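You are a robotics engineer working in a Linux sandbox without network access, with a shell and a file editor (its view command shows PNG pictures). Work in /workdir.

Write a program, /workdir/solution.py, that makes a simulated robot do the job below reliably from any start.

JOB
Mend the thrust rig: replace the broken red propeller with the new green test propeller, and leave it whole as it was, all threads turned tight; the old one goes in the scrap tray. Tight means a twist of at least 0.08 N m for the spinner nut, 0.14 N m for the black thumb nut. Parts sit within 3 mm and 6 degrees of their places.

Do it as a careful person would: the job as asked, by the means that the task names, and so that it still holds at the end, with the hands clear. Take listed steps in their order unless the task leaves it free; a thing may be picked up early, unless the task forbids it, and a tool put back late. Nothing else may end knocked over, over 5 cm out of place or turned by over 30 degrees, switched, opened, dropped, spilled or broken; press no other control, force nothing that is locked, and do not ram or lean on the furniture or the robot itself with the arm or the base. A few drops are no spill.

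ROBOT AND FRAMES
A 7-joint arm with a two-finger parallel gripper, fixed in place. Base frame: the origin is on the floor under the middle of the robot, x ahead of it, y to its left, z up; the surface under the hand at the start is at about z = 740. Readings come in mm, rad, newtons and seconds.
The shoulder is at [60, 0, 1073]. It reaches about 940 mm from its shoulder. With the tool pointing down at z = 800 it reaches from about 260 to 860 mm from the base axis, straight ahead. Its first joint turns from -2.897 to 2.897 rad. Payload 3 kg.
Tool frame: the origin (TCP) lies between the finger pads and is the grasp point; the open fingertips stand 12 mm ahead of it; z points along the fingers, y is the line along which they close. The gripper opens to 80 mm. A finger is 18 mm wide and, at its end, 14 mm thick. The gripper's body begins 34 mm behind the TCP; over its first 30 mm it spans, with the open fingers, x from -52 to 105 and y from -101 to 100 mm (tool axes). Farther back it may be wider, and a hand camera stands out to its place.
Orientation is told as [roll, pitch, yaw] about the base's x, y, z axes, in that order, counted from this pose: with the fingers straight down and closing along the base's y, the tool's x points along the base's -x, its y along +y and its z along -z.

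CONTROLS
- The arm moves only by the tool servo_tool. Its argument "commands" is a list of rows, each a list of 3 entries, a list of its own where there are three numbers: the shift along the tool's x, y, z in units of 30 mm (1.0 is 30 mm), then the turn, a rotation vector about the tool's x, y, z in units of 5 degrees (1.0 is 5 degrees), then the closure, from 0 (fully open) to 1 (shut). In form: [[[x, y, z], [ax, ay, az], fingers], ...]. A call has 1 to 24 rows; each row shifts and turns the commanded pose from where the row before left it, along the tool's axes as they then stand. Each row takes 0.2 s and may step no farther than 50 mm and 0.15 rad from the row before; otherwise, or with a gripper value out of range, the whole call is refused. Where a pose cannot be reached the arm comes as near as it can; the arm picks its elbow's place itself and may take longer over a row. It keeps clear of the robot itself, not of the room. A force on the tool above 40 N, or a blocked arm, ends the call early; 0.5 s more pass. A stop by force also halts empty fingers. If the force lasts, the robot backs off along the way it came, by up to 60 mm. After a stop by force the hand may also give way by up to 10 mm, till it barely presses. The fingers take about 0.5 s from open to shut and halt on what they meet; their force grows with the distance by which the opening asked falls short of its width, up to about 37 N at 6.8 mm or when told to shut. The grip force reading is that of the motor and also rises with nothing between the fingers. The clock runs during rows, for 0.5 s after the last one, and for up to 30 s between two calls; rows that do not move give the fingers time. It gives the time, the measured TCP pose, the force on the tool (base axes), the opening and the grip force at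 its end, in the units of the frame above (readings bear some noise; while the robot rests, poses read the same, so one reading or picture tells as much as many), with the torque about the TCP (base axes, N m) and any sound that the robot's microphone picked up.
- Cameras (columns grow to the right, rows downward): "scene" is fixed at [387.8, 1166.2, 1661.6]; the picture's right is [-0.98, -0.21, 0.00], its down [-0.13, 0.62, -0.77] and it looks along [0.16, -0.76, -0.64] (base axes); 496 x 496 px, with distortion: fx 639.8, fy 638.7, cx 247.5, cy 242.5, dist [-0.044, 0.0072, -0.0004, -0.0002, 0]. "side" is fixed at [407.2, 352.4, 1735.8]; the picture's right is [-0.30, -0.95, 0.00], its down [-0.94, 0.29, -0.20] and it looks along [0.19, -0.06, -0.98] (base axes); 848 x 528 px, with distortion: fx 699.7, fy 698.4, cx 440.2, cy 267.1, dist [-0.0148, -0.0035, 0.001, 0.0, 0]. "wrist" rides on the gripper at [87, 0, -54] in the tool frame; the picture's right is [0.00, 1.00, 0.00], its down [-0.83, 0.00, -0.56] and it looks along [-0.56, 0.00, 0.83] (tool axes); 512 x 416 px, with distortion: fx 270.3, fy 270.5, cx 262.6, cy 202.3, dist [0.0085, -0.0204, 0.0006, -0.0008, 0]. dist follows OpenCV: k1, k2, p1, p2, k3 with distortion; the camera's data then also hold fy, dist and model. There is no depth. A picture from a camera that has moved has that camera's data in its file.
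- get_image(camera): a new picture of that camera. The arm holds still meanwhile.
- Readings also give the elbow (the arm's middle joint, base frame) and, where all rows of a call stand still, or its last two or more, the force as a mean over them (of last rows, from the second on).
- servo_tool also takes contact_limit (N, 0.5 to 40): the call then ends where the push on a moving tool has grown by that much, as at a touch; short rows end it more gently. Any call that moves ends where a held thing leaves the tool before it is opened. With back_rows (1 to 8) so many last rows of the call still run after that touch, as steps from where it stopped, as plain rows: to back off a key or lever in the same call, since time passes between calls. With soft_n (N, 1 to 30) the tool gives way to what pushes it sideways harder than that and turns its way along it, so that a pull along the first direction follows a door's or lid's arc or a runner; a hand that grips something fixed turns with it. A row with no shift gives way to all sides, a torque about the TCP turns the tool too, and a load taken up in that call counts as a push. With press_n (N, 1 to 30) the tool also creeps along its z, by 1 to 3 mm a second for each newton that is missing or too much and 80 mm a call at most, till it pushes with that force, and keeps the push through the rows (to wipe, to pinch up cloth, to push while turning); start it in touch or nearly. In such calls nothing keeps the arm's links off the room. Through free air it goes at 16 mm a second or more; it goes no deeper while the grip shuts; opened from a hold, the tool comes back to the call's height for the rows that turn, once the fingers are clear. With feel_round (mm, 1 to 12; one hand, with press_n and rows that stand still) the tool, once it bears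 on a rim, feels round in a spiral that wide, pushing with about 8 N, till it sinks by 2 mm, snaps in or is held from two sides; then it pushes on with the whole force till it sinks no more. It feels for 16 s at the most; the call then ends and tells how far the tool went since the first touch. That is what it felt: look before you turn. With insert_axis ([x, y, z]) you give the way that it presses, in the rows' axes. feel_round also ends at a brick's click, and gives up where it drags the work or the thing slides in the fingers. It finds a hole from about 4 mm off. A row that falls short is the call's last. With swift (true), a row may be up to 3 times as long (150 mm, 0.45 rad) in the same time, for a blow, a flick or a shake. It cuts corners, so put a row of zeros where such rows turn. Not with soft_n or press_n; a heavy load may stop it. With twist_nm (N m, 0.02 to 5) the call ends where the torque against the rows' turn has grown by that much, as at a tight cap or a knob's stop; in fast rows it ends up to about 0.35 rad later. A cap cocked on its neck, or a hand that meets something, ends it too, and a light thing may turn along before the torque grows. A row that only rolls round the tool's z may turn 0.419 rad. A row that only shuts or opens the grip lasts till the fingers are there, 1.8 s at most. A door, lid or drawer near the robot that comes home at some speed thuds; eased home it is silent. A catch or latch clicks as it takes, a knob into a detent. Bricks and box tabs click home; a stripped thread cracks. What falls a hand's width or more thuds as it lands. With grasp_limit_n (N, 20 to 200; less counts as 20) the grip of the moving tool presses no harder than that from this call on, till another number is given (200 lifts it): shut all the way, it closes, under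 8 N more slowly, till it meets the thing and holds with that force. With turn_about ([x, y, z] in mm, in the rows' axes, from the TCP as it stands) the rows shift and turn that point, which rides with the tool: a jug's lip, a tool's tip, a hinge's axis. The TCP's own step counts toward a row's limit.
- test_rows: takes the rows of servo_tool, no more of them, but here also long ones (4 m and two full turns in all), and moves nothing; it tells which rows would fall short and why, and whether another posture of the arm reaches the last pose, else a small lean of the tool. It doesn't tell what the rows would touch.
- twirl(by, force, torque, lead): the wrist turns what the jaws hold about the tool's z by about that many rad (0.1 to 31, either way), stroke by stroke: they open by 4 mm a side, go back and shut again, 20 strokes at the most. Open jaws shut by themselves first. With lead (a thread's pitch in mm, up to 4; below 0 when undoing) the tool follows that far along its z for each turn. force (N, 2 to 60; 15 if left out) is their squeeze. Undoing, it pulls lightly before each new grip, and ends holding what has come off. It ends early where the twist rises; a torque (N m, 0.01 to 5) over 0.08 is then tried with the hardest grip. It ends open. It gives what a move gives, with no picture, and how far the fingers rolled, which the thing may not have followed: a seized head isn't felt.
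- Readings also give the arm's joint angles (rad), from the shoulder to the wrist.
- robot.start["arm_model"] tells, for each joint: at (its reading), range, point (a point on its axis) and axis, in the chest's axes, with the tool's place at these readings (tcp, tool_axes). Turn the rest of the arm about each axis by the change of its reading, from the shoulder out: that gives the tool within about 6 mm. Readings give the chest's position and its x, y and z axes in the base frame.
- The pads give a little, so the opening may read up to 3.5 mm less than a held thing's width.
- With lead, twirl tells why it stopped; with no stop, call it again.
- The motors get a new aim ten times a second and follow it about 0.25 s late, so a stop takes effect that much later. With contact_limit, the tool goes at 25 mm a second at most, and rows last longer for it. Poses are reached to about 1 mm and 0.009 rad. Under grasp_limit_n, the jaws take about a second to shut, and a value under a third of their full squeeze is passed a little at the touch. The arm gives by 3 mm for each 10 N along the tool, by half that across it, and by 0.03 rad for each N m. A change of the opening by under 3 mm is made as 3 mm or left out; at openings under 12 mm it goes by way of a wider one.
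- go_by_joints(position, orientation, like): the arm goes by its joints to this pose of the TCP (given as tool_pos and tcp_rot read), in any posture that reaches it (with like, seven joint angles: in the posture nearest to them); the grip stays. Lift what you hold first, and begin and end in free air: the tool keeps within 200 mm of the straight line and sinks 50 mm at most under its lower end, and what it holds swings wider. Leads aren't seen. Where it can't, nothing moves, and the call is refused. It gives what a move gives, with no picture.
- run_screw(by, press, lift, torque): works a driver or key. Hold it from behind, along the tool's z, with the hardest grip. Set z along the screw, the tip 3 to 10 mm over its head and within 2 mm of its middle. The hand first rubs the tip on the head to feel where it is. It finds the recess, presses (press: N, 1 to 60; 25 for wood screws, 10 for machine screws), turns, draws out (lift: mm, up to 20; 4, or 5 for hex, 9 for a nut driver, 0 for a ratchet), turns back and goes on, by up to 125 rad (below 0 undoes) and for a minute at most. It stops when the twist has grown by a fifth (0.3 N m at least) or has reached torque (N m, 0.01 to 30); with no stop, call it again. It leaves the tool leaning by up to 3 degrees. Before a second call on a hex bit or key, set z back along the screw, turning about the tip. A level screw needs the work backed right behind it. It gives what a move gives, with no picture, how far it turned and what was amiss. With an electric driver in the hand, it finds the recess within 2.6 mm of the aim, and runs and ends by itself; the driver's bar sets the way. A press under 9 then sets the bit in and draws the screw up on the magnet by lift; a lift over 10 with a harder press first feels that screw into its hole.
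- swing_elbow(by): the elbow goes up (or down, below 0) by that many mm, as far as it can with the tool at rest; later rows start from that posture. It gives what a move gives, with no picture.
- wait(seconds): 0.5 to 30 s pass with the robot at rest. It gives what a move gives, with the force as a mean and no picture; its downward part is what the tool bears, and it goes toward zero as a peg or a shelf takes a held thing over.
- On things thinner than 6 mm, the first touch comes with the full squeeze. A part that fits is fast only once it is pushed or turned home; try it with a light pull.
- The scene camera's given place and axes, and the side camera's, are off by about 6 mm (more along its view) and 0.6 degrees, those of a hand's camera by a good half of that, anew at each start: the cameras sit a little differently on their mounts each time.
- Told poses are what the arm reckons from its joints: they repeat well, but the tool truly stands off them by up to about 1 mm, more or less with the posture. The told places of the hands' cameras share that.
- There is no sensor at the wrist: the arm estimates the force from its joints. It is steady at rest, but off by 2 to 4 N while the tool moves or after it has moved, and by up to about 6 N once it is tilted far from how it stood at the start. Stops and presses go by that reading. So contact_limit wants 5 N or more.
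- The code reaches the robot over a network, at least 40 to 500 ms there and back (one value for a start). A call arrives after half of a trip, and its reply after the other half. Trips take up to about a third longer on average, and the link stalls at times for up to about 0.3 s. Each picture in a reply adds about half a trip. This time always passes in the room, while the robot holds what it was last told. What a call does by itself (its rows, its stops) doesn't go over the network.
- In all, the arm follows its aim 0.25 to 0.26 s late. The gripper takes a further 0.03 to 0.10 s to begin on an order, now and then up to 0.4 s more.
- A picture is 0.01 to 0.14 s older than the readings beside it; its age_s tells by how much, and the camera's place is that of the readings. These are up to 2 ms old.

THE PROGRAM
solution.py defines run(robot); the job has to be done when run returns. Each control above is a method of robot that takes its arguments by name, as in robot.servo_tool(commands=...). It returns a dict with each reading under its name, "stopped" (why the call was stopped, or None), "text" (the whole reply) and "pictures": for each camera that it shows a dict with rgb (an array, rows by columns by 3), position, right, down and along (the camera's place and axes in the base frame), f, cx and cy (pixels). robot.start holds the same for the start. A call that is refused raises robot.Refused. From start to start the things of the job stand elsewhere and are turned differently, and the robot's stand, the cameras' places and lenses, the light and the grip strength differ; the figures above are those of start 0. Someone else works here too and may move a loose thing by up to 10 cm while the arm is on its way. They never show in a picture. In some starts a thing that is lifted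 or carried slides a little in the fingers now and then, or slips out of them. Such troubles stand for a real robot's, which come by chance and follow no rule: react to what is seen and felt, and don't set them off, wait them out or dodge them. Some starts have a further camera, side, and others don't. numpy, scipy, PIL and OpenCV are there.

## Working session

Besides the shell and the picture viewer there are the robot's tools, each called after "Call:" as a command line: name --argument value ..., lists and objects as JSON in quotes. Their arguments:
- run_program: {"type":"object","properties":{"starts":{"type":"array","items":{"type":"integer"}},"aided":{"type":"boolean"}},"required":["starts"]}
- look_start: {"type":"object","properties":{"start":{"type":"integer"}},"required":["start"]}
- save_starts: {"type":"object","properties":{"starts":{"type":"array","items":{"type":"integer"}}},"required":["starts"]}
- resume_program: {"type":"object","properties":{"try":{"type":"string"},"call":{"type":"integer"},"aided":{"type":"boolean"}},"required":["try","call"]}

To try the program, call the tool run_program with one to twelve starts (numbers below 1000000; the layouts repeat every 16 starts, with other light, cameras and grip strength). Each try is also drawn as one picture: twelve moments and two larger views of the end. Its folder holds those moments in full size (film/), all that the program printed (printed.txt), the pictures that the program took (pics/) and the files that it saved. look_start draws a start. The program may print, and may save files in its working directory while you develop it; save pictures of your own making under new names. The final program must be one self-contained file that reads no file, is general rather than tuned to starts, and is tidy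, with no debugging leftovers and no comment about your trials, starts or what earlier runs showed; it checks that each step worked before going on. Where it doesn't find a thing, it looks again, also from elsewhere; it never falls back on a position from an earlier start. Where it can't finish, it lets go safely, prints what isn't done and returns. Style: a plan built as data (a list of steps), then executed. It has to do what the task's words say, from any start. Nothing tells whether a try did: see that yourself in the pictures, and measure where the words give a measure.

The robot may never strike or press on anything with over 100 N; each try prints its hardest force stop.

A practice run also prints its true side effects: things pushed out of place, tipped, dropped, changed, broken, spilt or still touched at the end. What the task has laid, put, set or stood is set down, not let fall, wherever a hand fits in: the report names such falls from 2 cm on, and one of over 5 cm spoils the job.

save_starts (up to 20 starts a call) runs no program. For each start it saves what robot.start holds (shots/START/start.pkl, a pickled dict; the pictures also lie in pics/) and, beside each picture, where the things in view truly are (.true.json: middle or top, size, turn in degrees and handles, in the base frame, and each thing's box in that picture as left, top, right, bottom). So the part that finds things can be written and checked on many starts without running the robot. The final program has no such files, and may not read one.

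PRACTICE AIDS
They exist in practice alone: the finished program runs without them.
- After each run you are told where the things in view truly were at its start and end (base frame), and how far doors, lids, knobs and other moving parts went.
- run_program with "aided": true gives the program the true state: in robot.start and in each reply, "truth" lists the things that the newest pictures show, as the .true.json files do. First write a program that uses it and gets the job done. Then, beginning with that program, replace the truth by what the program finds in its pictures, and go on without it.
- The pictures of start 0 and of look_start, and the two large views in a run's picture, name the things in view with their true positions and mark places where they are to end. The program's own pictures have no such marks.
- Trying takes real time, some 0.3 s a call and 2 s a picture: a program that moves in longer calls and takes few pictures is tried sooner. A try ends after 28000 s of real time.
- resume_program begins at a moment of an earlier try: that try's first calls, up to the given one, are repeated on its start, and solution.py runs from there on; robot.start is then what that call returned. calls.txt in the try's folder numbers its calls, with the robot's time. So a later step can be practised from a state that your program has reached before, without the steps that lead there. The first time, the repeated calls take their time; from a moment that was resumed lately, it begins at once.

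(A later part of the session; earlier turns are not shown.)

```bash
cd /workdir && sed -n 721,1100p src/d_job.py
```

```text
        guard.askew = nearest_angle(bar - yaw, 0.5, np.pi)
        self.grip_top(guard, foot, yaw, slant)
        self.lift(guard, foot, 20, sag=guard.reach * np.linalg.norm(slant))
        guard.lean = NO_TILT

    def blades_on_shaft(self, part):
        """The yaw of the hand that grips the propeller on the shaft."""
        bearing = self.arm.bearing(part.home)
        for aside in (0, 1.5):
            seen = self.finder(part)(self.look_at(part.home, self.CLEAR, bearing + aside), part.home + UP * 5, 10)
            if seen is not None and apart(seen.place, part.home) < 20:
                part.yaw = nearest_angle(seen.yaw, bearing + 0.8, np.pi)
                return part.yaw
        raise self.miss(part, 'does not show on the shaft')

    def pick_propeller(self, part):
        """Grip the hub across the blades."""
        if part.at_home:
            foot, yaw = part.home, self.blades_on_shaft(part)
        else:
            seen = self.lay_flat(part) if part.fell else self.seek(part)
            pose = part.place + UP * part.grip
            yaws = self.yaws_along(pose, seen.yaw)
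            yaw = self.roomiest(part, [(pose, one, self.arm.lean(pose), cost) for one, cost in yaws])[1]
            seen = self.come_close(part, seen, yaw, 125)
            yaw = nearest_angle(seen.yaw, yaw, np.pi)
            foot = self.locate_hub(part, seen, yaw)
            if foot[2] > self.bench + TRAY_FLOOR + 1:
                self.bare &= distances(self.grid, foot) > 50
        self.grip_top(part, foot, yaw)
        self.lift(part, foot, 20 if part.at_home else 14)

    def locate_hub(self, part, seen, yaw):
        """The foot of a loose propeller's hub, from its bore as seen from two sides."""
        arm = self.arm
        across = yaw + np.pi / 2 * np.sign(arm.bearing(seen.place) + 0.3 - yaw)
        top = seen.place + UP * (HUB_TALL - part.middle)
        weight, pull = np.zeros((3, 3)), np.zeros(3)
        for side in (across, yaw):
            arm.run(arm.roll(side))
            arm.creep(self.level(seen.place - heading(side) * 20, 88))
            view = arm.look()
            bore = find_hole(view, top, 14)
            if bore is None:
                raise Trouble(f'the hub of the {part.name} does not show')
            ray = (bore.place - view.eye) / np.linalg.norm(bore.place - view.eye)
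            sideways = np.eye(3) - np.outer(ray, ray)
            weight, pull = weight + sideways, pull + sideways @ view.eye
        top = np.linalg.solve(weight, pull)
        rest = min((0.0, TRAY_FLOOR, PEG_SEAT), key=lambda one: abs(self.bench + one + HUB_TALL - top[2]))
        if abs(self.bench + rest + HUB_TALL - top[2]) > 4:
            raise Trouble(f'the hub of the {part.name} does not show clearly')
        part.place = self.level(top, rest)
        return part.place

    # ------------------------------------------------------------ threads

    def thread_tilt(self, nut, cone):
        """The lean that the hand needs at this nut; a swing round it needs a little more."""
        tilt = self.arm.lean(nut.home + UP * (nut.grip + 6))
        size = np.linalg.norm(tilt)
        return tilt * (1 / np.cos(self.CONE) + 0.005 / size) if cone and size else tilt

    @staticmethod
    def nut_pose(nut, foot, tilt):
        """The TCP for a grip on a nut; a leaning hand stands higher, to keep its fingertips clear."""
        return foot + UP * (nut.grip - 6) + turn(tilt) @ UP * (6 + 26 * np.linalg.norm(tilt))

    def stroke_start(self, nut, way, cone):
        """Yaw and tilt at which a stroke begins; `way` is 1 to tighten, -1 to undo."""
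        bearing, tilt = self.arm.bearing(nut.home), self.thread_tilt(nut, cone)
        if cone:
            return bearing + way * self.CONE, spin(way * self.CONE) @ tilt
        return bearing + TWIST_RANGE[way > 0], tilt

    def regrip(self, nut, way, cone, force):
        """Open, go back round the nut with the fingertips lifted clear, and grip it again."""
        arm = self.arm
        yaw, tilt = self.stroke_start(nut, way, cone)
        pose = self.nut_pose(nut, nut.home + UP * max(nut.rise, 1.5), tilt)
        if apart(arm.place, pose) > 6 or arm.place[2] > pose[2] + 8:
            arm.run(arm.jaws(nut.wide + 12))
            self.travel(pose, yaw, tilt)
        else:
            arm.run(arm.jaws(nut.wide + 9) + arm.path(arm.aim + UP * 4) + arm.roll(yaw))
            arm.sync()
            arm.run(arm.path(pose, yaw, tilt) + arm.rest())
        arm.settle(pose, arm.measured()[1], tilt, within=0.7, tries=2)
        self.shut_on(nut, force)

    def turn_nut(self, nut, way, cone, twist=None, angle=None, sweep=0.41):
        """One stroke with the jaws shut. Returns whether the twist stopped it."""
        arm = self.arm
        angle = angle or (2 * self.CONE if cone else STROKE)
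        before, (start, yaw, tilt) = arm.measured()[1], (arm.aim, arm.yaw, arm.tilt)
        climb = -way * angle * LEAD / (2 * np.pi) * (way < 0 or nut.rise > 2)
        if cone:
            rows = []
            for share in np.linspace(0, 1, int(np.ceil(angle / min(sweep, 0.1))) + 1)[1:]:
                swung = spin(-way * angle * share) @ tilt
                shift = self.nut_pose(nut, start, swung) - self.nut_pose(nut, start, tilt) + UP * climb * share
                rows.append(arm.row(start + shift, yaw - way * angle * share, swung))
        else:
            rows = arm.roll(yaw - way * angle, climb, sweep)
        stopped = arm.send(rows, **({'twist_nm': twist} if twist else {}))
        if stopped and 'torque' not in stopped:
            raise Trouble(stopped)
        nut.rise = float(np.clip(nut.rise + (arm.measured()[1] - before) * LEAD / (2 * np.pi), 0, nut.lead_in + 0.5))
        return bool(stopped)

    def comes_free(self):
        """A light pull, and back: does the gripped nut follow the hand?"""
        arm = self.arm
        height, aim = arm.place[2], arm.aim
        arm.send(arm.path(at_height(aim, max(aim[2], height) + 3.4), step=1.2) + arm.rest(2))
        follows = arm.place[2] - height > 1.7
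        arm.run(arm.path(aim))
        return follows

    def unscrew(self, nut):
        """Turn the nut till a pull lifts it, then take it off with the hand's back to the rig."""
        leaning = self.thread_tilt(nut, cone=False).any()
        if nut.on_rig:
            self.sight_post(nut)
            if leaning:
                self.regrip(nut, -1, True, FIRM)
                self.turn_nut(nut, -1, True)
            for _ in range(16):
                self.regrip(nut, -1, False, LIGHT if leaning else FIRM)
                self.turn_nut(nut, -1, False)
                if nut.rise > nut.lead_in - 1.5 and self.comes_free():
                    break
            else:
                raise GiveUp(f'the {nut.name} does not come off')
        nut.rise = nut.lead_in
        try:
            self.regrip(nut, -1, True, FIRM)
        except Trouble:
            raise self.miss(nut, 'is not on its thread')
        self.lift(nut, nut.home + UP * nut.rise, 10)

    def sight_post(self, nut):
        """Take a thumb nut's place anew with the arm in the posture that it will work in."""
        if not nut.along or nut.rise:
            return
        arm, rig = self.arm, self.rig
        arm.run(arm.jaws(80))
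        self.travel(self.level(nut.home, self.CLEAR), arm.bearing(nut.home))
        place, axes, share = locate_guard(arm.look(), rig.place, spin(rig.yaw), [0.5, 0.5, 0.5], [0.001, 0.001, 0.002])
        if share > 0.3:
            nut.home = self.level(place + axes[:, 0] * nut.along, nut.seat)

    def start_thread(self, nut):
        """Set the nut on its thread and turn it till a pull no longer lifts it."""
        arm = self.arm
        cone = self.thread_tilt(nut, cone=False).any()
        self.centre_nut(nut)
        yaw, tilt = self.stroke_start(nut, 1, True)
        pose = nut.home + UP * nut.lead_in - orientation(yaw, tilt) @ nut.in_hand
        self.carry(pose, yaw, tilt)
        for ahead, aside in ((0, 0), (0, 0), (1.3, 0), (-1.3, 0), (0, 1.3), (0, -1.3)):
            arm.close_in(pose + UP * 8 + spin(yaw) @ [ahead, aside, 0], yaw, tilt)
            height = arm.touch(pose[2] - 4)
            self.check_hold()
            upside_down = nut.fell and nut.along and (height is None or height < pose[2] - 2)
            if height is not None and height < pose[2] + 2.5 and not upside_down:
                nut.rise = nut.lead_in
                self.turn_nut(nut, 1, cone, angle=None if cone else self.CONE - TWIST_RANGE[0])
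                if not self.comes_free():
                    self.check_hold()
                    self.held, nut.on_rig, nut.place = None, True, nut.home
                    return
            arm.creep(at_height(arm.aim, pose[2] + 14))
            self.check_hold()
            if upside_down:
                self.set_aside(nut)
                self.turn_over(nut)
                raise Trouble(f'the {nut.name} sank too far onto its stud, and has been turned over')
        raise Trouble(f'the {nut.name} did not take the thread')

    def pull_up(self, nut, cone):
        """Turn the nut with a hard grip, then try it twice: does it at once take more than the twist asked?"""
        self.regrip(nut, 1, cone, WRENCH)
        self.turn_nut(nut, 1, cone, twist=nut.tight + 0.2, angle=0.9, sweep=0.1)
        for _ in range(2):
            self.regrip(nut, 1, cone, WRENCH)
            if not self.turn_nut(nut, 1, cone, twist=nut.tight + 0.06, angle=0.3, sweep=0.04):
                return False
        return True

    def tighten(self, nut):
        """Run the nut down till it takes its twist, and feel that it sits on its seat."""
        arm = self.arm
        leaning = self.thread_tilt(nut, cone=False).any()
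        if leaning:
            self.regrip(nut, 1, True, FIRM)
            self.turn_nut(nut, 1, True)
        for _ in range(int(nut.rise / LEAD * 1.2) + 4):
            self.regrip(nut, 1, False, LIGHT)
            left = (nut.rise + 0.1) / LEAD * 2 * np.pi
            self.turn_nut(nut, 1, False, angle=left if nut.rise and left < STROKE else STROKE)
            if not nut.rise and self.pull_up(nut, leaning):
                break
        else:
            raise Trouble(f'the {nut.name} does not get tight')
        if self.comes_free():
            nut.on_rig = False
            raise Trouble(f'the {nut.name} is not on its thread')
        self.let_go(nut)
        nut.rise = max(self.feel_top(nut.home + UP * nut.tall, arm.yaw) - nut.home[2] - nut.tall, 0.0)
        if nut.rise > 1.5:
            raise Trouble(f'the {nut.name} stands over its seat')
        nut.rise = 0.0

    # ------------------------------------------------------------ the steps of the plan

    def take_off(self, name):
        part = self.parts[name]
        if part.on_rig:
            self.check_spot(part)
        self.hold(part)
        self.set_aside(part)

    def note_blades(self, name):
        self.blade_yaw = self.blades_on_shaft(self.parts[name])

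    def screw_on(self, name):
        nut = self.parts[name]
        if not nut.on_rig:
            self.start_thread(nut)
        self.tighten(nut)

    def scrap(self, name):
        """Set the propeller down in the middle of the tray, along its length."""
        arm, part = self.arm, self.parts[name]
        tray = self.seek_tray()
        self.hold(part)
        across = heading(tray.yaw + np.pi / 2)
        spot = self.level(tray.place + across * 10 * np.sign(np.dot(across, arm.shoulder - tray.place)), TRAY_FLOOR)
        self.lower_onto(part, spot, self.yaws_along(spot, tray.yaw))
        round_it = Chart(arm.look(), at_height(arm.place, spot[2]) - heading(arm.yaw) * 20, 22, 1.0)
        if wooden(round_it).sum() > 0.3 * round_it.known.sum():
            raise Trouble('the tray is no longer under the hand')
        self.note_left(part)
        self.let_go(part)
        tray = self.seek_tray()
        seen = self.finder(part)(arm.look(), self.level(tray.place, TRAY_FLOOR + 5), 40)
        if seen is None or any(np.abs((seen.place - tray.place) @ spin(tray.yaw))[:2] > (50, 40)):
            raise Trouble(f'the {name} does not show in the tray')

    def mount_propeller(self, name):
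        """Slip the hub over the shaft, then set the blades as the old ones stood."""
        arm, part = self.arm, self.parts[name]
        if not part.on_rig:
            self.hold(part)
            yaw, clear = self.blade_yaw, SHAFT_TOP - HUB_SEAT
            pose = part.home - orientation(yaw) @ part.in_hand
            self.carry(pose, yaw, NO_TILT)
            for ahead, aside in ((0, 0), (1.4, 0), (-1.4, 0), (0, 1.4), (0, -1.4), (2.8, 0), (-2.8, 0)):
                arm.close_in(pose + UP * (clear + 4) + spin(yaw) @ [ahead, aside, 0], yaw, NO_TILT)
                height = arm.touch(pose[2] - 3)
                self.check_hold()
                if height is not None and height < pose[2] + 8:
                    break
                arm.creep(at_height(arm.aim, pose[2] + clear + 14))
            else:
                self.set_aside(part)
                raise Trouble(f'the {name} does not go on the shaft')
            part.on_rig, part.place = True, part.home
            self.let_go(part)
        for _ in range(3):
            yaw = self.blades_on_shaft(part)
            off = nearest_angle(self.blade_yaw - yaw, 0, np.pi)
            if abs(off) < 0.04:
                return
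            self.grip_top(part, part.home, yaw)
            arm.run(arm.roll(arm.yaw + off, sweep=0.05) + arm.rest())
            self.let_go(part)
        raise Trouble(f'the blades of the {name} do not stay in line')

    def mount_guard(self):
        """Set the guard over its two studs, aimed by how it shows in the hand."""
        arm, guard = self.arm, self.guard
        near, far = (part.home for part in self.parts.values() if part.along)
        home, clear = at_height((near + far) / 2, guard.home[2]), STUD_TOP - GUARD_SEAT
        bar = direction(far - near)
        if not guard.on_rig:
            self.hold(guard)
            yaw = nearest_angle(bar - guard.askew, arm.bearing(home) + 0.8, np.pi)
            bar = yaw + guard.askew
            self.carry(home, yaw, NO_TILT)
            place, axes = guard.in_hand, HAND_DOWN @ spin(guard.askew)
            for ahead, aside in ((0, 0), (0, 0), (1.2, 0), (-1.2, 0), (0, 1.2), (0, -1.2)):
                view = arm.look()
                hand, hand_axes = view.tool
                place, axes, share = locate_guard(view, hand + hand_axes @ place, hand_axes @ axes,
                                                  [4, 4, 4], [0.1, 0.1, 0.03])
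                if share < 0.25:
                    self.set_aside(guard)
                    raise Trouble('the guard does not show clearly in the hand')
                place, axes = hand_axes.T @ (place - hand), hand_axes.T @ axes
                yaw, tilt = yaw_and_tilt(spin(bar) @ axes.T, yaw)
                pose = home - orientation(yaw, tilt) @ place
                arm.close_in(pose + UP * (clear + 3) + spin(bar) @ [ahead, aside, 0], yaw, tilt)
                height = arm.touch(pose[2] - 4)
                self.check_hold()
                if height is not None and height < pose[2] + 3:
                    break
                arm.creep(at_height(arm.aim, pose[2] + clear + 13))
            else:
                self.set_aside(guard)
                raise Trouble('the guard does not go on its posts')
            guard.on_rig, guard.place, guard.yaw = True, home, bar
            self.let_go(guard)
        try:
            self.check_guard()
        except Trouble:
            guard.on_rig, guard.fell = False, True
            raise

    def check_guard(self):
        rig = self.rig
        self.travel(self.level(rig.place, 175), self.arm.bearing(rig.place))
        place, axes, share = locate_guard(self.arm.look(), rig.place, spin(rig.yaw), [4, 4, 4], [0.1, 0.1, 0.1])
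        if share < 0.3 or np.linalg.norm(place - rig.place) > 2.5 or axes[2, 2] < np.cos(0.035):
            raise Trouble('the guard does not sit on its posts')

    def withdraw(self):
        arm = self.arm
        bearing = arm.bearing(self.rig.place)
        arm.run(arm.jaws(80))
        self.travel(self.level(self.rig.place - heading(bearing) * 220, 320), bearing)


PLAN = [
    ('find the rig', Job.find_rig),
    ('measure the rig', Job.measure_rig),
    ('survey the bench', Job.survey_bench),
    ('look over the whole rig', Job.note_scene),
    ('take off the near thumb nut', Job.take_off, 'near thumb nut'),
    ('take off the far thumb nut', Job.take_off, 'far thumb nut'),
    ('take off the guard', Job.take_off, 'guard'),
    ('note how the blades stand', Job.note_blades, 'red propeller'),
    ('look over the open rig', Job.note_scene),
    ('take off the spinner nut', Job.take_off, 'spinner nut'),
    ('put the red propeller in the scrap tray', Job.scrap, 'red propeller'),
    ('put the green propeller on the shaft', Job.mount_propeller, 'green propeller'),
    ('look over the rig with its new propeller', Job.note_scene),
    ('screw the spinner nut on tight', Job.screw_on, 'spinner nut'),
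    ('put the guard on its posts', Job.mount_guard),
    ('look over the rig with its guard', Job.note_scene),
    ('screw the near thumb nut on tight', Job.screw_on, 'near thumb nut'),
    ('screw the far thumb nut on tight', Job.screw_on, 'far thumb nut'),
    ('check the guard', Job.check_guard),
    ('take the hand clear', Job.withdraw),
]
TRIES = 8


def attempt(job, title, action, *arguments):
    for _ in range(TRIES):
        try:
            return action(job, *arguments)
        except Trouble as trouble:
            print(f'{title}: {trouble}')
            job.recover()
    raise GiveUp(f'{TRIES} tries failed')


def run(robot):
    job = Job(robot)
    for number, step in enumerate(PLAN):
        try:
            attempt(job, *step)
        except Exception as reason:
            job.stand_down()
            print(f'Stopped at "{step[0]}": {reason!r}.')
            print('Not done: ' + '; '.join(title for title, *_ in PLAN[number:]) + '.')
            return
    print('The rig is mended.')
```

```bash
cd /workdir && cat dev/x7.py; cat dev/rec.sh; cat dev/mk7.sh; cat dev/build.sh; ls runs/030_start16 | head -30; grep -n "spinner" runs/030_start16/printed.txt | head -30
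```

```text
# experiment: many deliberate drops of one kind of part near the rig, each followed by the normal recovery
import os as _os
KINDS = ['near thumb nut','far thumb nut','spinner nut','spinner nut','red propeller','green propeller']
CYCLES, NEAR, FAR = 6, 12, 170
def _true(job, part):
    key = {'near thumb nut': 'thumb', 'far thumb nut': 'thumb', 'guard': 'guard', 'spinner nut': 'spinner', 'red propeller': 'red', 'green propeller': 'green'}[part.name]
    job.arm.look()
    T = _pk.load(open('v%03d.pkl' % _N[1], 'rb'))['truth'] or []
    return [((spin(-job.away) @ (np.array(t['centre']) - job.level(job.rig.place, 0))).round().astype(int).tolist(), round(t['yaw'] - np.degrees(job.away)), t.get('tilt')) for t in T if key in t['name'] and 'centre' in t and t['centre'][2] < 835]
def _drop_cycles(job):
    arm = job.arm; part = job.parts[_S['kind']]; rng = _S['rng']
    for n in range(CYCLES):
        attempt(job, 'take', Job.centre_nut if part.tight else Job.hold, part)
        d = rng.uniform(NEAR, FAR); way = np.array(part.door, float); way *= d / np.linalg.norm(way)
        yaw = nearest_angle(job.rig.yaw if part is job.guard else job.blade_yaw if part.colour else job.away, arm.bearing(part.home) + 0.8, np.pi)
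        if not part.tight and d > 60: yaw += rng.uniform(-0.5, 0.5) * (d - 60) / 100
        try:
            job.carry(job.door(part), yaw, NO_TILT); job.carry(part.home + spin(job.away) @ way, yaw, NO_TILT)
        except Trouble as t: print('carry', t); job.recover(); continue
        arm.send(arm.jaws(arm.opening + 5) + arm.rest(2)); arm.send(arm.jaws(0) + arm.rest(2))
        at = (spin(-job.away) @ (arm.place - job.level(job.rig.place, 0))).round()
        job.note_left(part, fell=True); job.recover()
        for v in job.overviews(): lay = _true(job, part)
        t0 = arm.now['t']; _log('DROPAT', n, part.name, at, lay); _print('DROP', n, part.name, at, lay)
        attempt(job, "recover %d" % n, Job.take_off, part.name)
        if part.tight: attempt(job, 'stand %d' % n, Job.centre_nut, part); attempt(job, 'aside', Job.set_aside, part)
        _print('  ok %d s' % (arm.now['t'] - t0), _true(job, part)[:1])
_S = {}
_run7 = run
def run(robot):
    pic = robot.start['pictures']['scene']
    _S['rng'] = rng = np.random.default_rng(int(abs(np.sum(pic['position']) * 1000 + pic['f'] * 77)) % 1000003 + 5)
    _S['kind'] = kind = KINDS[rng.integers(len(KINDS))]
    last = {'guard': 7, 'spinner nut': 10, 'near thumb nut': 5, 'far thumb nut': 6, 'red propeller': 10, 'green propeller': 11}[kind]
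    PLAN[last:] = [('drops', _drop_cycles)]
    _run7(robot)
#!/bin/bash
# rec.sh run from to [pattern] [n]
sed -n "/$2/,/$3/p" /workdir/runs/$1/log.txt | grep -E "${4:-look<|grip|= |!!!|STOP|stopped|grab}" | sed 's/  */ /g;s/<take_off//;s/<screw_on//;s/Sighting(place=//g;s/, length=0.0, width=0.0//;s/\(\.[0-9][0-9]\)[0-9]\+/\1/g;s/stopped in row/STOP/;s/the force on the tool changed by.*/(contact)/;s/the torque grew.*/(twist)/;s/ q[-0-9.,]* / /;s/ Tz [-0-9.]*//;s/, eye=.*//;s/(the readings are.*//' | head -${5:-60} | cut -c1-180
#!/bin/bash
# mk7.sh "['guard']" cycles near far
python -c "open('/workdir/dev/x7.py','w').write(open('/workdir/dev/x7.tpl').read()%(\"$1\",$2,$3,$4))"; /workdir/dev/build.sh dev dev/x7.py
#!/bin/bash
cd /workdir; cat src/a_head.py src/b_see.py src/c_arm.py src/d_job.py > solution.py
[ "$1" = clean ] || cat dev/trace.py $2 >> solution.py
python -m py_compile solution.py && wc -l solution.py
calls.txt
film
film.png
log.txt
pics
printed.txt
solution.py
v001.pkl
v001.png
v002.pkl
v002.png
v003.pkl
v003.png
v004.pkl
v004.png
v005.pkl
v005.png
v006.pkl
v006.png
v007.pkl
v007.png
v008.pkl
v008.png
v009.pkl
v009.png
v010.pkl
v010.png
v011.pkl
v011.png
v012.pkl
1:DROP 0 spinner nut [-155.    0.   33.] [([-156, 0, 10], 174, 0)]
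3:DROP 1 spinner nut [-160.   -0.   33.] [([-160, 0, 10], 169, 0)]
5:DROP 2 spinner nut [-44.  -0. 104.] [([-44, 0, 18], 162, 0)]
6:recover 2: the jaws did not get the spinner nut
7:recover 2: the jaws did not get the spinner nut
8:recover 2: the jaws did not get the spinner nut
9:recover 2: the jaws did not get the spinner nut
10:recover 2: the spinner nut is not to be seen
11:recover 2: the spinner nut is not to be seen
12:recover 2: the spinner nut is not to be seen
13:recover 2: the spinner nut is not to be seen
```

```bash
cd /workdir && cat dev/trace.py; tail -120 runs/030_start16/log.txt | cut -c1-220
```

```text
# ================= dev tracing (not part of the final program)
import pickle as _pk, sys as _sys, traceback as _tb
np.set_printoptions(precision=2, suppress=True, linewidth=250)
_LOG = open('log.txt', 'w', buffering=1)
_N = [0, 0]
def _log(*a): print(*a, file=_LOG)
_call = Arm.call
def _who():
    f = _sys._getframe(2); names = []
    while f and f.f_code.co_name not in ('attempt', '_attempt2'):
        n = f.f_code.co_name
        if n not in ('send', 'run', 'wrapped', '<lambda>'): names.append(n)
        f = f.f_back
    return '<'.join(names[:3])
def _traced(self, control, **k):
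    r = _call(self, control, **k); _N[0] += 1
    if control == 'get_image':
        _N[1] += 1; name = 'v%03d' % _N[1]
        pic = dict(r['pictures'][k['camera']]); cv2.imwrite(name + '.png', np.asarray(pic.pop('rgb'))[:, :, ::-1])
        _pk.dump(dict(pic=pic, p=self.place, R=self.axes, mount=self.mount, cam=k['camera'], truth=r.get('truth')), open(name + '.pkl', 'wb'))
        T = [(t['name'].replace('propeller', 'p')[:9], t['centre'], t['yaw'], t.get('tilt')) for t in (r.get('truth') or []) if 'centre' in t and 'leaflet' not in t['name'] and apart(t['centre'], self.place) < 95]
        _log('%4d %6.1f %s %s %s' % (_N[0], self.now['t'], name, _who(), k['camera']), str(T).replace('.0', '') if T else '')
    else:
        p, yaw, tilt = self.measured(); extra = [l[:110] for l in r['text'].split('\n') if l.startswith(('stopped', 'sound', 'heard', 'fingers')) or 'short' in l or 'microphone' in l]
        _log('%4d %6.1f %s' % (_N[0], r['t'], _who()), ' '.join('%s=%.3g' % (a[:5], b) for a, b in k.items() if np.isscalar(b)), p.round(1), 'y%.2f' % yaw, np.degrees(tilt[:2]).round(1), 'F', np.array(r.get('mean force', r['force'])).round(1), 'Tz %.2f' % r['torque'][2], 'op', r['opening'], 'g', r['gripper_force'], 'q%.1f,%.1f,%.1f,%.1f' % tuple(np.array(r['joint angles'])[[0, 1, 2, 4]]), ' | '.join(extra))
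    return r
Arm.call = _traced
def _wrap(owner, name):
    f = owner[name] if isinstance(owner, dict) else getattr(owner, name)
    def wrapped(*a, **k):
        out = f(*a, **k)
        if _sys._getframe(1).f_code.co_name not in ('find_leaning_guard', '<listcomp>'): _log('            =', name, str(out).replace('array', '').replace('\n', '').replace('np.float64', '').replace(', tilt=None', '').replace(', eye=None', '')[:260])
        return out
    owner.__setitem__(name, wrapped) if isinstance(owner, dict) else setattr(owner, name, wrapped)
for _n in ('find_guard', 'find_tray', 'find_propeller', 'find_hole', 'find_nuts', 'find_changes', 'find_leaning_guard', 'calibrate', 'locate_guard'): _wrap(globals(), _n)
for _n in ('feel_top', 'free_spot', 'locate_hub', 'blades_on_shaft', 'comes_free', 'turn_nut', 'roomiest', 'tip_over'): _wrap(Job, _n)
_wrap(Arm, 'touch')
def _snap(owner, name, before, after):
    f = getattr(owner, name)
    def wrapped(self, *a, **k):
        arm = getattr(self, 'arm', self)
        if before: arm.look()
        out = f(self, *a, **k)
        if after: arm.look()
        return out
    setattr(owner, name, wrapped)
_snap(Job, 'lift', 1, 1); _snap(Job, 'let_go', 1, 1); _snap(Arm, 'close_in', 0, 1); _snap(Job, 'recover', 1, 0)
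_attempt = attempt
def _attempt2(job, title, *a):
    _log('#### %s t=%.0f' % (title, job.arm.now['t']))
    try: return _attempt(job, title, *a)
    except (Trouble, GiveUp): raise
    except Exception:
        _log(_tb.format_exc()); _print(_tb.format_exc()[-600:]); raise
attempt = _attempt2
_print = print
def print(*a, **k):
    if 'file' not in k: _print('!!!!', *a, file=_LOG)
    _print(*a, **k)
_run = run
def run(robot):
    _log([(t['name'], t.get('centre'), t['size'], t['yaw']) for t in robot.start.get('truth', []) if 'leaflet' in t['name'] or 'tray' in t['name']])
    try: _run(robot)
    except Exception:
        _log(_tb.format_exc()); raise
 678 1187.5 v136 look<lookouts<hints wrist 
            = find_nuts []
!!!! recover 2: the spinner nut is not to be seen
 679 1187.5 v137 look wrist 
 680 1189.2 recover  [  -1.3  374.  1052.7] y1.73 [0.1 0.1] F [ 0.5 -2.5  2.4] Tz 0.15 op 79.9 g 0.0 q1.9,-0.5,-0.2,-0.1 
 681 1190.0 recover conta=20 [  -1.3  374.  1052.7] y1.73 [0.1 0.1] F [ 0.5 -2.5  2.4] Tz 0.16 op 79.9 g 0.0 q1.9,-0.5,-0.2,-0.1 
 682 1195.4 travel<look_at<confirm  [548.3 406.4 934.8] y0.00 [0.5 0. ] F [ 0.4 -1.8 -1.4] Tz 0.09 op 79.9 g 0.1 q1.1,0.4,-0.4,0.2 
 683 1196.6 travel<look_at<confirm  [562.7 406.8 931.8] y0.00 [ 0.5 -0.1] F [-0.5 -2.9 -0.7] Tz 0.09 op 79.9 g 0.0 q1.0,0.5,-0.4,0.2 
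 684 1198.0 square_elbow<travel<look_at  [562.6 406.9 982. ] y0.00 [ 0.5 -0.1] F [-2.6 -0.9 -1.4] Tz 0.04 op 79.9 g 0.0 q1.1,0.4,-0.4,0.2 
 685 1199.6 square_elbow<travel<look_at  [563.  406.9 982. ] y0.00 [ 0.6 -0.1] F [ 1.3 -0.5 -0.3] Tz 0.06 op 79.9 g 0.1 q0.6,0.4,0.1,-0.0 
 686 1201.0 square_elbow<travel<look_at  [562.1 404.5 930.5] y0.00 [ 0.1 -0.2] F [-0.2 -1.1 -1.5] Tz 0.07 op 79.9 g 0.0 q0.6,0.4,0.1,-0.1 
 687 1201.0 v138 look<look_at<confirm wrist [('spinner n', [587, 406, 758], 141, 0), ('broken re', [634, 418, 811], -145, 0)]
            = find_nuts []
 688 1202.4 overviews<find_fallen<seek  [562.2 404.6 930.7] y0.00 [ 0.1 -0.3] F [-0.2 -1.1 -1.4] Tz 0.07 op 79.9 g 0.1 q0.6,0.4,0.1,-0.1 
 689 1203.4 travel<overviews<find_fallen  [535.2 411.3 915.3] y-0.01 [-0.1  0.2] F [-1.6 -1.  -0.4] Tz 0.03 op 79.9 g 0.0 q0.6,0.4,0.1,-0.1 
 690 1203.4 v139 look<overviews<find_fallen wrist [('spinner n', [587, 406, 758], 141, 0)]
            = find_changes [Sighting(place=([590.78, 404.21, 750.3 ]), yaw=0.0, score=0.24065591394901276, length=0.0, width=0.0, eye=([446.89, 411.96, 973.76]))]
 691 1206.1 travel<overviews<find_fallen  [ 455.2  412.1 1070.6] y0.00 [ 0. -0.] F [ 2.1 -2.8 -0.7] Tz 0.09 op 79.9 g 0.0 q0.7,0.1,0.1,-0.0 
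 692 1206.1 v140 look<overviews<find_fallen wrist 
            = find_changes [Sighting(place=([587.16, 406.21, 750.3 ]), yaw=0.0, score=0.22473907470703125, length=0.0, width=0.0, eye=([ 366.48,  411.63, 1128.95]))]
 693 1206.1 v141 look<hints<search side 
            = find_nuts [Sighting(place=([877.28, 162.08, 755.3 ]), yaw=2.9596831497424785, score=(0.6597222222222222), length=(10.558632013739226), width=(5.177368653289669))]
 694 1211.4 travel<look_at<confirm  [850.2 156.4 929.1] y0.19 [ 0.3 -0.9] F [ 0.8 -1.2 -0.9] Tz 0.20 op 79.9 g 0.1 q0.2,1.1,-0.0,0.0 
 695 1211.4 v142 look<look_at<confirm wrist 
            = find_nuts []
 696 1211.4 v143 look<hints<search scene 
            = find_nuts [Sighting(place=([930.16,  64.39, 755.3 ]), yaw=2.3999421605935405, score=(0.7658227848101266), length=(16.954325709053954), width=(4.3004302433457555)), Sighting(place=([931.8 ,  79.77, 755.3 ]),
 697 1217.1 travel<look_at<confirm  [548.  599.8 928.5] y0.89 [-0.1 -0.1] F [-0.5 -0.9 -1.3] Tz 0.02 op 79.9 g 0.1 q0.8,0.9,0.2,-0.2 
 698 1217.1 v144 look<look_at<confirm wrist [('black thu', [469, 560, 746], -175, 0), ('timer bat', [550, 640, 751], -82, 0)]
            = find_nuts []
 699 1221.3 travel<lookouts<hints  [ 448.8  281.9 1050.1] y0.63 [ 0.  -0.3] F [ 0.3 -1.6 -1. ] Tz 0.14 op 79.9 g 0.1 q0.5,-0.2,0.1,0.0 
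 700 1221.3 v145 look<lookouts<hints wrist [('p guard', [412, 240, 751], -90, 0)]
            = find_nuts []
 701 1224.5 travel<lookouts<hints  [ 539.4   38.4 1050.8] y0.08 [ 0.  -0.1] F [-1.5 -0.1 -0.9] Tz 0.11 op 79.9 g 0.1 q0.2,-0.2,-0.1,-0.0 
 702 1224.5 v146 look<lookouts<hints wrist [('green tes', [540, 96, 762], -78, 0), ('p peg', [540, 96, 753], -78, 0)]
            = find_nuts []
 703 1229.4 travel<lookouts<hints  [ 242.5  443.6 1050.5] y1.18 [-0.1  0.4] F [ 0.2 -0.1 -0.9] Tz 0.20 op 79.9 g 0.1 q0.8,-0.2,0.4,0.1 
 704 1230.7 square_elbow<travel<lookouts  [ 242.9  443.2 1100.9] y1.18 [0.  0.4] F [-1.   0.4 -1.1] Tz 0.14 op 79.9 g 0.0 q0.8,-0.2,0.4,0.1 
 705 1232.0 square_elbow<travel<lookouts  [ 243.6  443.4 1100.4] y1.18 [-0.   0.3] F [ 0.3 -1.4 -1.6] Tz 0.08 op 79.9 g 0.1 q1.1,-0.2,0.0,0.0 
 706 1233.4 square_elbow<travel<lookouts  [ 241.8  443.6 1050.5] y1.18 [ 0. -0.] F [-0.4 -1.  -0.4] Tz 0.24 op 79.9 g 0.1 q1.1,-0.2,0.1,0.0 
 707 1233.4 v147 look<lookouts<hints wrist 
            = find_nuts []
 708 1237.0 travel<lookouts<hints  [ 561.6  366.6 1050.1] y0.64 [0.1 0.1] F [-0.8 -1.6 -1.5] Tz 0.11 op 79.9 g 0.2 q0.9,0.2,-0.2,0.1 
 709 1237.0 v148 look<lookouts<hints wrist [('spinner n', [587, 406, 758], 141, 0), ('broken re', [634, 418, 811], -145, 0)]
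            = find_nuts []
 710 1240.7 travel<lookouts<hints  [ 674.3   79.8 1050.6] y0.13 [ 0.  -0.1] F [-1.  -0.1  1. ] Tz -0.01 op 79.9 g 0.1 q0.5,0.3,-0.4,0.1 
 711 1242.0 square_elbow<travel<lookouts  [ 674.4   79.7 1101.3] y0.13 [-0.1 -0.1] F [-1.7 -3.3 -0.9] Tz 0.12 op 79.9 g 0.0 q0.5,0.2,-0.4,0.1 
 712 1243.6 square_elbow<travel<lookouts  [ 674.5   79.3 1101.4] y0.13 [-0.1 -0.1] F [0.2 0.1 0.9] Tz 0.01 op 79.9 g 0.0 q0.2,0.2,-0.0,0.0 
 713 1244.9 square_elbow<travel<lookouts  [ 675.    80.4 1050.3] y0.13 [-0.1 -0.1] F [-1.4 -0.6 -0.5] Tz 0.21 op 79.9 g 0.1 q0.2,0.2,-0.0,0.0 
 714 1244.9 v149 look<lookouts<hints wrist 
            = find_nuts [Sighting(place=([919.46, 196.82, 755.3 ]), yaw=-2.8839563118970064, score=(0.6365384615384615), length=(21.793201284972746), width=(6.059836261992372))]
 715 1249.0 travel<lookouts<hints  [ 397.8 -172.1 1050.5] y-0.47 [ 0.3 -0. ] F [ 0.  -0.8 -0.7] Tz 0.30 op 79.9 g 0.1 q-0.2,-0.5,-0.3,-0.2 
 716 1249.0 v150 look<lookouts<hints wrist 
            = find_nuts []
 717 1255.4 travel<lookouts<hints  [  62.1  289.9 1048.8] y1.73 [-0.2  0.1] F [ 0.9  0.3 -1.1] Tz 0.10 op 79.9 g 0.1 q1.8,-0.9,-0.3,-0.2 
 718 1257.3 travel<lookouts<hints  [   0.1  375.9 1049.4] y1.73 [-0.1  0.1] F [-0.5 -1.7 -1.8] Tz 0.19 op 79.9 g 0.1 q2.0,-0.5,-0.2,-0.1 
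 719 1257.3 v151 look<lookouts<hints wrist 
            = find_nuts []
!!!! recover 2: the spinner nut is not to be seen
 720 1257.3 v152 look wrist 
 721 1258.9 recover  [   0.2  375.8 1049.4] y1.73 [-0.1  0.1] F [-0.4 -1.7 -1.8] Tz 0.17 op 79.9 g 0.0 q2.0,-0.5,-0.2,-0.1 
 722 1259.6 recover conta=20 [   0.2  375.8 1049.4] y1.73 [-0.1  0.1] F [-0.4 -1.7 -1.8] Tz 0.18 op 79.9 g 0.0 q2.0,-0.5,-0.2,-0.1 
 723 1265.0 travel<look_at<confirm  [548.  403.2 933.8] y0.00 [0.  0.1] F [-2.8 -1.1  0.7] Tz 0.10 op 79.9 g 0.0 q1.1,0.5,-0.5,0.3 
 724 1266.2 travel<look_at<confirm  [562.7 403.6 930.1] y-0.00 [ 0. -0.] F [-2.3 -2.4 -0.9] Tz 0.00 op 79.9 g 0.0 q1.1,0.5,-0.5,0.3 
 725 1267.6 square_elbow<travel<look_at  [562.5 403.8 980.4] y0.00 [ 0. -0.] F [-0.3 -1.5 -1.3] Tz 0.16 op 79.9 g 0.1 q1.1,0.4,-0.5,0.2 
 726 1269.3 square_elbow<travel<look_at  [562.5 403.5 980.3] y0.00 [0.  0.1] F [-0.1 -3.6  0. ] Tz 0.23 op 79.9 g 0.0 q0.6,0.4,0.1,-0.0 
 727 1270.7 square_elbow<travel<look_at  [562.4 405.  930.4] y0.00 [ 0.1 -0.1] F [-0.6 -2.5 -0.9] Tz 0.23 op 79.9 g 0.1 q0.6,0.4,0.1,-0.0 
 728 1270.7 v153 look<look_at<confirm wrist [('spinner n', [587, 406, 758], 141, 0), ('broken re', [634, 418, 811], -145, 0)]
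            = find_nuts []
 729 1272.2 overviews<find_fallen<seek  [562.4 405.  930.5] y0.00 [ 0.1 -0.1] F [-0.5 -2.5 -0.9] Tz 0.22 op 79.9 g 0.1 q0.6,0.4,0.1,-0.0 
 730 1273.2 travel<overviews<find_fallen  [534.8 411.4 914.8] y0.00 [ 0.1 -0.1] F [ 1.4 -1.8  1. ] Tz 0.12 op 79.9 g 0.0 q0.6,0.4,0.1,-0.1 
 731 1273.2 v154 look<overviews<find_fallen wrist [('spinner n', [587, 406, 758], 141, 0)]
            = find_changes [Sighting(place=([590.57, 404.1 , 750.3 ]), yaw=0.0, score=0.25121331214904785, length=0.0, width=0.0, eye=([446.27, 411.22, 973.25]))]
 732 1275.9 travel<overviews<find_fallen  [ 455.8  412.3 1070.8] y0.00 [-0.4 -0. ] F [-0.5 -1.9 -0.8] Tz 0.11 op 79.9 g 0.1 q0.7,0.1,0.1,-0.0 
 733 1275.9 v155 look<overviews<find_fallen wrist 
            = find_changes [Sighting(place=([587.77, 406.25, 750.3 ]), yaw=0.0, score=0.23465631902217865, length=0.0, width=0.0, eye=([ 367.28,  412.57, 1128.95]))]
 734 1275.9 v156 look<hints<search side 
            = find_nuts [Sighting(place=([876.96, 162.31, 755.3 ]), yaw=3.080258325837565, score=(0.6808510638297872), length=(10.103788155849436), width=(4.360253835147334))]
 735 1281.4 travel<look_at<confirm  [850.3 158.3 928.7] y0.20 [ 0.4 -1. ] F [-0.7 -2.1 -0.6] Tz 0.13 op 79.9 g 0.0 q0.2,1.1,-0.0,0.0 
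 736 1281.4 v157 look<look_at<confirm wrist 
            = find_nuts []
 737 1281.4 v158 look<hints<search scene 
            = find_nuts [Sighting(place=([929.86,  64.51, 755.3 ]), yaw=2.4287609372397796, score=(0.7735849056603774), length=(16.92589980095419), width=(4.3340093593701345)), Sighting(place=([953.88, 207.61, 755.3 ]), 
 738 1286.5 travel<lookouts<hints  [ 448.7  284.4 1049.2] y0.62 [ 0.2 -0.2] F [-0.9 -0.9 -1.5] Tz 0.10 op 79.9 g 0.1 q0.4,-0.2,0.2,0.0 
 739 1286.5 v159 look<lookouts<hints wrist [('p guard', [412, 240, 751], -90, 0)]
            = find_nuts []
 740 1289.8 travel<lookouts<hints  [ 539.1   38.1 1051. ] y0.08 [-0.3 -0.1] F [-1.4 -3.5 -0.4] Tz 0.10 op 79.9 g 0.0 q0.1,-0.2,-0.1,-0.0 
 741 1289.8 v160 look<lookouts<hints wrist [('green tes', [540, 96, 762], -78, 0), ('p peg', [540, 96, 753], -78, 0)]
            = find_nuts []
 742 1294.8 travel<lookouts<hints  [ 242.8  443.5 1052.4] y1.18 [-0.   0.3] F [-1.  -2.8 -1.8] Tz -0.02 op 79.9 g 0.1 q0.7,-0.2,0.4,0.1 
 743 1296.2 square_elbow<travel<lookouts  [ 243.   443.1 1102.8] y1.18 [0.1 0.2] F [ 0.  -1.4  0.2] Tz 0.08 op 79.9 g 0.0 q0.7,-0.3,0.4,0.1 
 744 1297.7 square_elbow<travel<lookouts  [ 243.   443.1 1102.7] y1.18 [-0.   0.3] F [ 0.5 -2.4 -0.3] Tz 0.29 op 79.9 g 0.1 q1.1,-0.2,0.1,0.0 
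 745 1299.0 square_elbow<travel<lookouts  [ 243.5  443.8 1050.7] y1.18 [ 0.1 -0.1] F [ 0.4 -1.1 -1.3] Tz 0.11 op 79.9 g 0.0 q1.1,-0.2,0.1,0.0 
 746 1299.0 v161 look<lookouts<hints wrist 
            = find_nuts []
 747 1302.7 travel<lookouts<hints  [ 560.7  364.9 1049.6] y0.63 [0.  0.4] F [ 0.4 -1.6 -0.1] Tz 0.11 op 79.9 g 0.0 q0.9,0.2,-0.2,0.1 
 748 1302.7 v162 look<lookouts<hints wrist [('spinner n', [587, 406, 758], 141, 0), ('broken re', [634, 418, 811], -145, 0)]
            = find_nuts []
 749 1306.4 travel<lookouts<hints  [ 673.5   79.7 1050.1] y0.12 [ 0.  -0.2] F [ 0.2 -0.6 -1.1] Tz 0.10 op 79.9 g 0.1 q0.5,0.2,-0.4,0.1 
 750 1307.8 square_elbow<travel<lookouts  [ 673.2   79.1 1100.7] y0.12 [ 0.  -0.2] F [-0.3 -1.7  0.1] Tz 0.07 op 79.9 g 0.0 q0.5,0.2,-0.4,0.1 
 751 1309.2 square_elbow<travel<lookouts  [ 673.3   78.9 1100.6] y0.12 [ 0.  -0.2] F [-0.9 -1.1 -0.8] Tz 0.01 op 79.9 g 0.0 q0.2,0.2,-0.0,0.0 
 752 1310.6 square_elbow<travel<lookouts  [ 674.6   80.7 1050.6] y0.13 [ 0.  -0.1] F [-0.6 -1.9 -2.7] Tz 0.10 op 79.9 g 0.0 q0.2,0.2,-0.0,0.0 
 753 1310.6 v163 look<lookouts<hints wrist 
            = find_nuts [Sighting(place=([919.46, 196.7 , 755.3 ]), yaw=-2.9075350499279375, score=(0.6288461538461538), length=(21.78030406810708), width=(6.162906970617095))]
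 754 1314.7 travel<lookouts<hints  [ 397.5 -171.6 1050.8] y-0.47 [0.1 0.1] F [ 1.1 -1.9 -1.3] Tz 0.22 op 79.9 g 0.1 q-0.2,-0.5,-0.3,-0.2 
 755 1314.7 v164 look<lookouts<hints wrist 
            = find_nuts []
 756 1321.0 travel<lookouts<hints  [  61.8  288.8 1050.2] y1.73 [-0.1 -0.1] F [ 0.4 -1.8 -2.6] Tz 0.27 op 79.9 g 0.1 q1.8,-0.9,-0.3,-0.2 
 757 1322.9 travel<lookouts<hints  [  -0.4  374.  1049.6] y1.73 [ 0. -0.] F [-0.8 -2.7 -0.4] Tz 0.15 op 79.9 g 0.0 q2.0,-0.5,-0.2,-0.1 
 758 1322.9 v165 look<lookouts<hints wrist 
            = find_nuts []
!!!! recover 2: the spinner nut is not to be seen
 759 1322.9 v166 look wrist 
 760 1324.6 recover  [  -0.3  374.  1049.7] y1.73 [0.1 0.1] F [-0.8 -2.7 -0.4] Tz 0.16 op 79.9 g 0.1 q2.0,-0.5,-0.2,-0.1 
 761 1325.4 recover conta=20 [  -0.3  374.  1049.7] y1.73 [0.1 0.1] F [-0.8 -2.7 -0.4] Tz 0.14 op 79.9 g 0.0 q2.0,-0.5,-0.2,-0.1 
 762 1325.4 v167 look<stand_down<<module> wrist 
 763 1326.5 recover<stand_down<<module>  [  -0.3  374.  1049.7] y1.73 [0.1 0.1] F [-0.9 -2.7 -0.4] Tz 0.15 op 79.9 g 0.0 q2.0,-0.5,-0.2,-0.1 
 764 1327.3 recover<stand_down<<module> conta=20 [  -0.3  374.  1049.7] y1.73 [0.1 0.1] F [-0.8 -2.7 -0.4] Tz 0.15 op 79.9 g 0.0 q2.0,-0.5,-0.2,-0.1 
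!!!! Stopped at "drops": GiveUp('8 tries failed').
!!!! Not done: drops.
```

```bash
cd /workdir && sed -n '/DROPAT 2/,/not to be seen/p' runs/030_start16/log.txt | sed 's/  */ /g;s/<take_off//;s/<screw_on//;s/Sighting(place=//g;s/, length=0.0, width=0.0//;s/\(\.[0-9][0-9]\)[0-9]\+/\1/g;s/stopped in row/STOP/;s/the force on the tool changed by.*/(contact)/;s/ q[-0-9.,]* / /;s/ Tz [-0-9.]*//' | grep -E "reach_for|grip|roomiest|touch|changes|!!!|recover.*wrist" | head -60 | cut -c1-200
```

```text
 = find_changes [([583.82, 409.54, 750.3 ]), yaw=0.0, score=0.26, eye=([445.86, 411.44, 973.34]))]
 = roomiest (([575.19, 410.26, 762.42]), (2.81), ([-0.23, -0.66, 0. ]))
 525 894.7 reach_for<grab<hold [535. 411.1 915.2] y-0.00 [-0.1 -0.2] F [ 1.2 -1.3 -1.8] op 30.8 g 0.1 
 526 898.6 travel<reach_for<grab [435.1 458.2 938.8] y2.82 [-12.4 -37.8] F [1.7 0.4 0.2] op 30.8 g 0.1 
 527 904.0 creep<travel<reach_for conta=12 [506.1 433.8 848.5] y2.82 [-12.4 -37.8] F [ 1.2 -2.9 1.7] op 30.8 g 0.0 
 528 908.8 creep<travel<reach_for conta=12 [565.8 414.3 774.1] y2.82 [-12.4 -37.8] F [ 1.9 -0.5 -0.5] op 30.8 g 0.2 
 529 910.4 reach_for<grab<hold conta=7 [567.9 414.1 772.4] y2.82 [-12.4 -37.8] F [ 1.7 -1.2 1.3] op 30.8 g 0.1 STOP 5: (contact)
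 530 911.7 touch<reach_for<grab conta=5 [567.7 414.2 772.2] y2.82 [-12.4 -37.7] F [ 0.8 -2.6 0.3] op 30.8 g 0.0 STOP 4: (contact)
 531 912.7 touch<reach_for<grab [567.7 414.2 772.2] y2.82 [-12.5 -37.8] F [ 1.3 -2.8 2.7] op 30.8 g 0.1 
 532 913.5 touch<reach_for<grab [567.4 414.2 772. ] y2.82 [-12.4 -37.8] F [ 0.9 -2.4 0.9] op 30.8 g 0.5 
 = touch 772.2
 533 914.7 grip<grab<hold grasp=200 [567.4 414.2 772. ] y2.82 [-12.4 -37.7] F [ 1.2 -2.4 0.5] op 0.0 g 37.9 
!!!! recover 2: the jaws did not get the spinner nut
 = find_changes [([587.8 , 407.96, 750.3 ]), yaw=0.0, score=0.23, eye=([446.28, 410.74, 973.45]))]
 = roomiest (([579. , 408.73, 762.42]), (2.80), ([-0.23, -0.66, 0. ]))
 546 938.8 reach_for<grab<hold [535. 410.8 915.2] y0.00 [ 0. -0.] F [-0.4 -1.5 -0.4] op 31.5 g 0.1 
 547 942.8 travel<reach_for<grab [439.6 457.6 938.4] y2.81 [-13.2 -38. ] F [ 1.1 -0.8 0.3] op 31.5 g 0.0 
 548 948.2 creep<travel<reach_for conta=12 [511.4 432.8 848.9] y2.81 [-13.1 -37.9] F [ 0.8 -1.2 1.4] op 31.5 g 0.1 
 549 953.0 creep<travel<reach_for conta=12 [570.3 411.7 774.3] y2.81 [-13.2 -37.9] F [-0.4 -2.8 0.8] op 31.5 g 0.0 
 550 954.2 reach_for<grab<hold conta=7 [570.3 411.9 774.2] y2.81 [-13.2 -37.9] F [-0.8 -2.9 1.3] op 31.5 g 0.3 STOP 3: (contact)
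 551 955.8 touch<reach_for<grab conta=5 [570.1 411.9 774.1] y2.81 [-13.2 -37.9] F [-0.3 -2.5 0.2] op 31.5 g 0.0 STOP 5: (contact)
 552 956.7 touch<reach_for<grab [570.1 412. 774.1] y2.81 [-13.3 -38. ] F [ 0.3 -2.7 2.4] op 31.5 g 0.2 
 553 957.5 touch<reach_for<grab [570.1 412. 774. ] y2.80 [-13.4 -37.9] F [ 0.2 -2.7 2.4] op 31.5 g 0.4 
 = touch 774.1
 554 958.7 grip<grab<hold grasp=200 [570.1 411.9 774. ] y2.80 [-13.4 -37.9] F [ 0.3 -2.5 -0.3] op 0.0 g 32.6 
!!!! recover 2: the jaws did not get the spinner nut
 = find_changes [([588.97, 408.22, 750.3 ]), yaw=0.0, score=0.25, eye=([445.98, 412.14, 973.86]))]
 = roomiest (([580.11, 409.05, 767.42]), (2.80), ([-0.23, -0.66, 0. ]))
 567 982.6 reach_for<grab<hold [534.3 411.6 915.3] y-0.01 [0.1 0.1] F [ 0.2 -1.4 -0.5] op 31.5 g 0.1 
 568 986.5 travel<reach_for<grab [445. 456.3 938.9] y2.81 [-13.1 -38. ] F [ 2.3 -2.3 0.7] op 31.5 g 0.1 
 569 991.9 creep<travel<reach_for conta=12 [518.1 430.5 846.9] y2.81 [-13.1 -37.9] F [ 0.1 -1.2 0.5] op 31.5 g 0.2 
 570 996.3 creep<travel<reach_for conta=12 [572.8 411.7 777.8] y2.81 [-13.1 -37.9] F [ 0.5 -0.7 -0.8] op 31.5 g 0.0 
 571 997.9 reach_for<grab<hold conta=7 [575.3 410.8 774.6] y2.81 [-13.1 -37.9] F [-0.8 -1.5 0. ] op 31.5 g 0.2 STOP 5: (contact)
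 572 999.3 touch<reach_for<grab conta=5 [575. 411. 774.6] y2.81 [-13.1 -37.9] F [-1.1 -1.2 0.2] op 31.5 g 0.1 STOP 4: (contact)
 573 1000.3 touch<reach_for<grab [575. 411.1 774.5] y2.81 [-13.2 -38. ] F [-1.1 -1.8 3.9] op 31.5 g 0.1 
 574 1001.1 touch<reach_for<grab [575. 411.1 774.5] y2.81 [-13.2 -38. ] F [-0.8 -1.5 2.5] op 31.5 g 0.4 
 = touch 774.5
 575 1002.2 grip<grab<hold grasp=200 [575. 411.1 774.4] y2.81 [-13.2 -38. ] F [-0.9 -1.7 0.3] op 0.0 g 33.1 
!!!! recover 2: the jaws did not get the spinner nut
 = find_changes [([589.62, 404.51, 750.3 ]), yaw=0.0, score=0.23, eye=([446.37, 412.05, 974.15]))]
 = roomiest (([580.76, 405.52, 767.42]), (2.80), ([-0.23, -0.66, 0. ]))
 588 1026.4 reach_for<grab<hold [535.4 411.9 915.9] y-0.00 [-0.2 -0.1] F [-0.6 -1.2 -0.5] op 30.9 g 0.0 
 589 1030.4 travel<reach_for<grab [444.9 452.8 938.6] y2.80 [-13.1 -37.5] F [ 2.7 -1.9 0. ] op 30.9 g 0.0 
 590 1035.8 creep<travel<reach_for conta=12 [517.4 428.2 846.2] y2.80 [-13.1 -37.5] F [ 2.4 -2.2 0.4] op 30.9 g 0.0 
 591 1040.1 creep<travel<reach_for conta=12 [571.8 409.1 777.5] y2.80 [-13.1 -37.5] F [ 2.5 -1.9 0.5] op 30.9 g 0.1 
 592 1042.0 reach_for<grab<hold conta=7 [573.8 408.5 774.9] y2.80 [-13.1 -37.5] F [ 1.3 -1.8 0.3] op 31.1 g 0.8 STOP 7: (contact)
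 593 1043.5 touch<reach_for<grab conta=5 [573.5 408.6 774.9] y2.80 [-13.1 -37.5] F [ 0. -1.7 -0.2] op 30.9 g 0.7 STOP 5: (contact)
 594 1044.5 touch<reach_for<grab [573.7 408.6 774.8] y2.80 [-13.2 -37.5] F [ 0.2 -2.2 3. ] op 31.1 g 0.8 
 595 1045.3 touch<reach_for<grab [573.7 408.6 774.9] y2.80 [-13.3 -37.4] F [ 0.6 -2. 1.7] op 30.9 g 0.4 
 = touch 774.8
 596 1046.5 grip<grab<hold grasp=200 [573.8 408.4 774.6] y2.80 [-13.3 -37.4] F [ 0.7 -2.1 -1. ] op 0.0 g 37.0 
!!!! recover 2: the jaws did not get the spinner nut
 = find_changes [([589.05, 404.21, 750.3 ]), yaw=0.0, score=0.23, eye=([445.98, 411.93, 973.46]))]
 = find_changes [([587.48, 406.35, 750.3 ]), yaw=0.0, score=0.23, eye=([ 366.59, 411.63, 1128.66]))]
!!!! recover 2: the spinner nut is not to be seen
```

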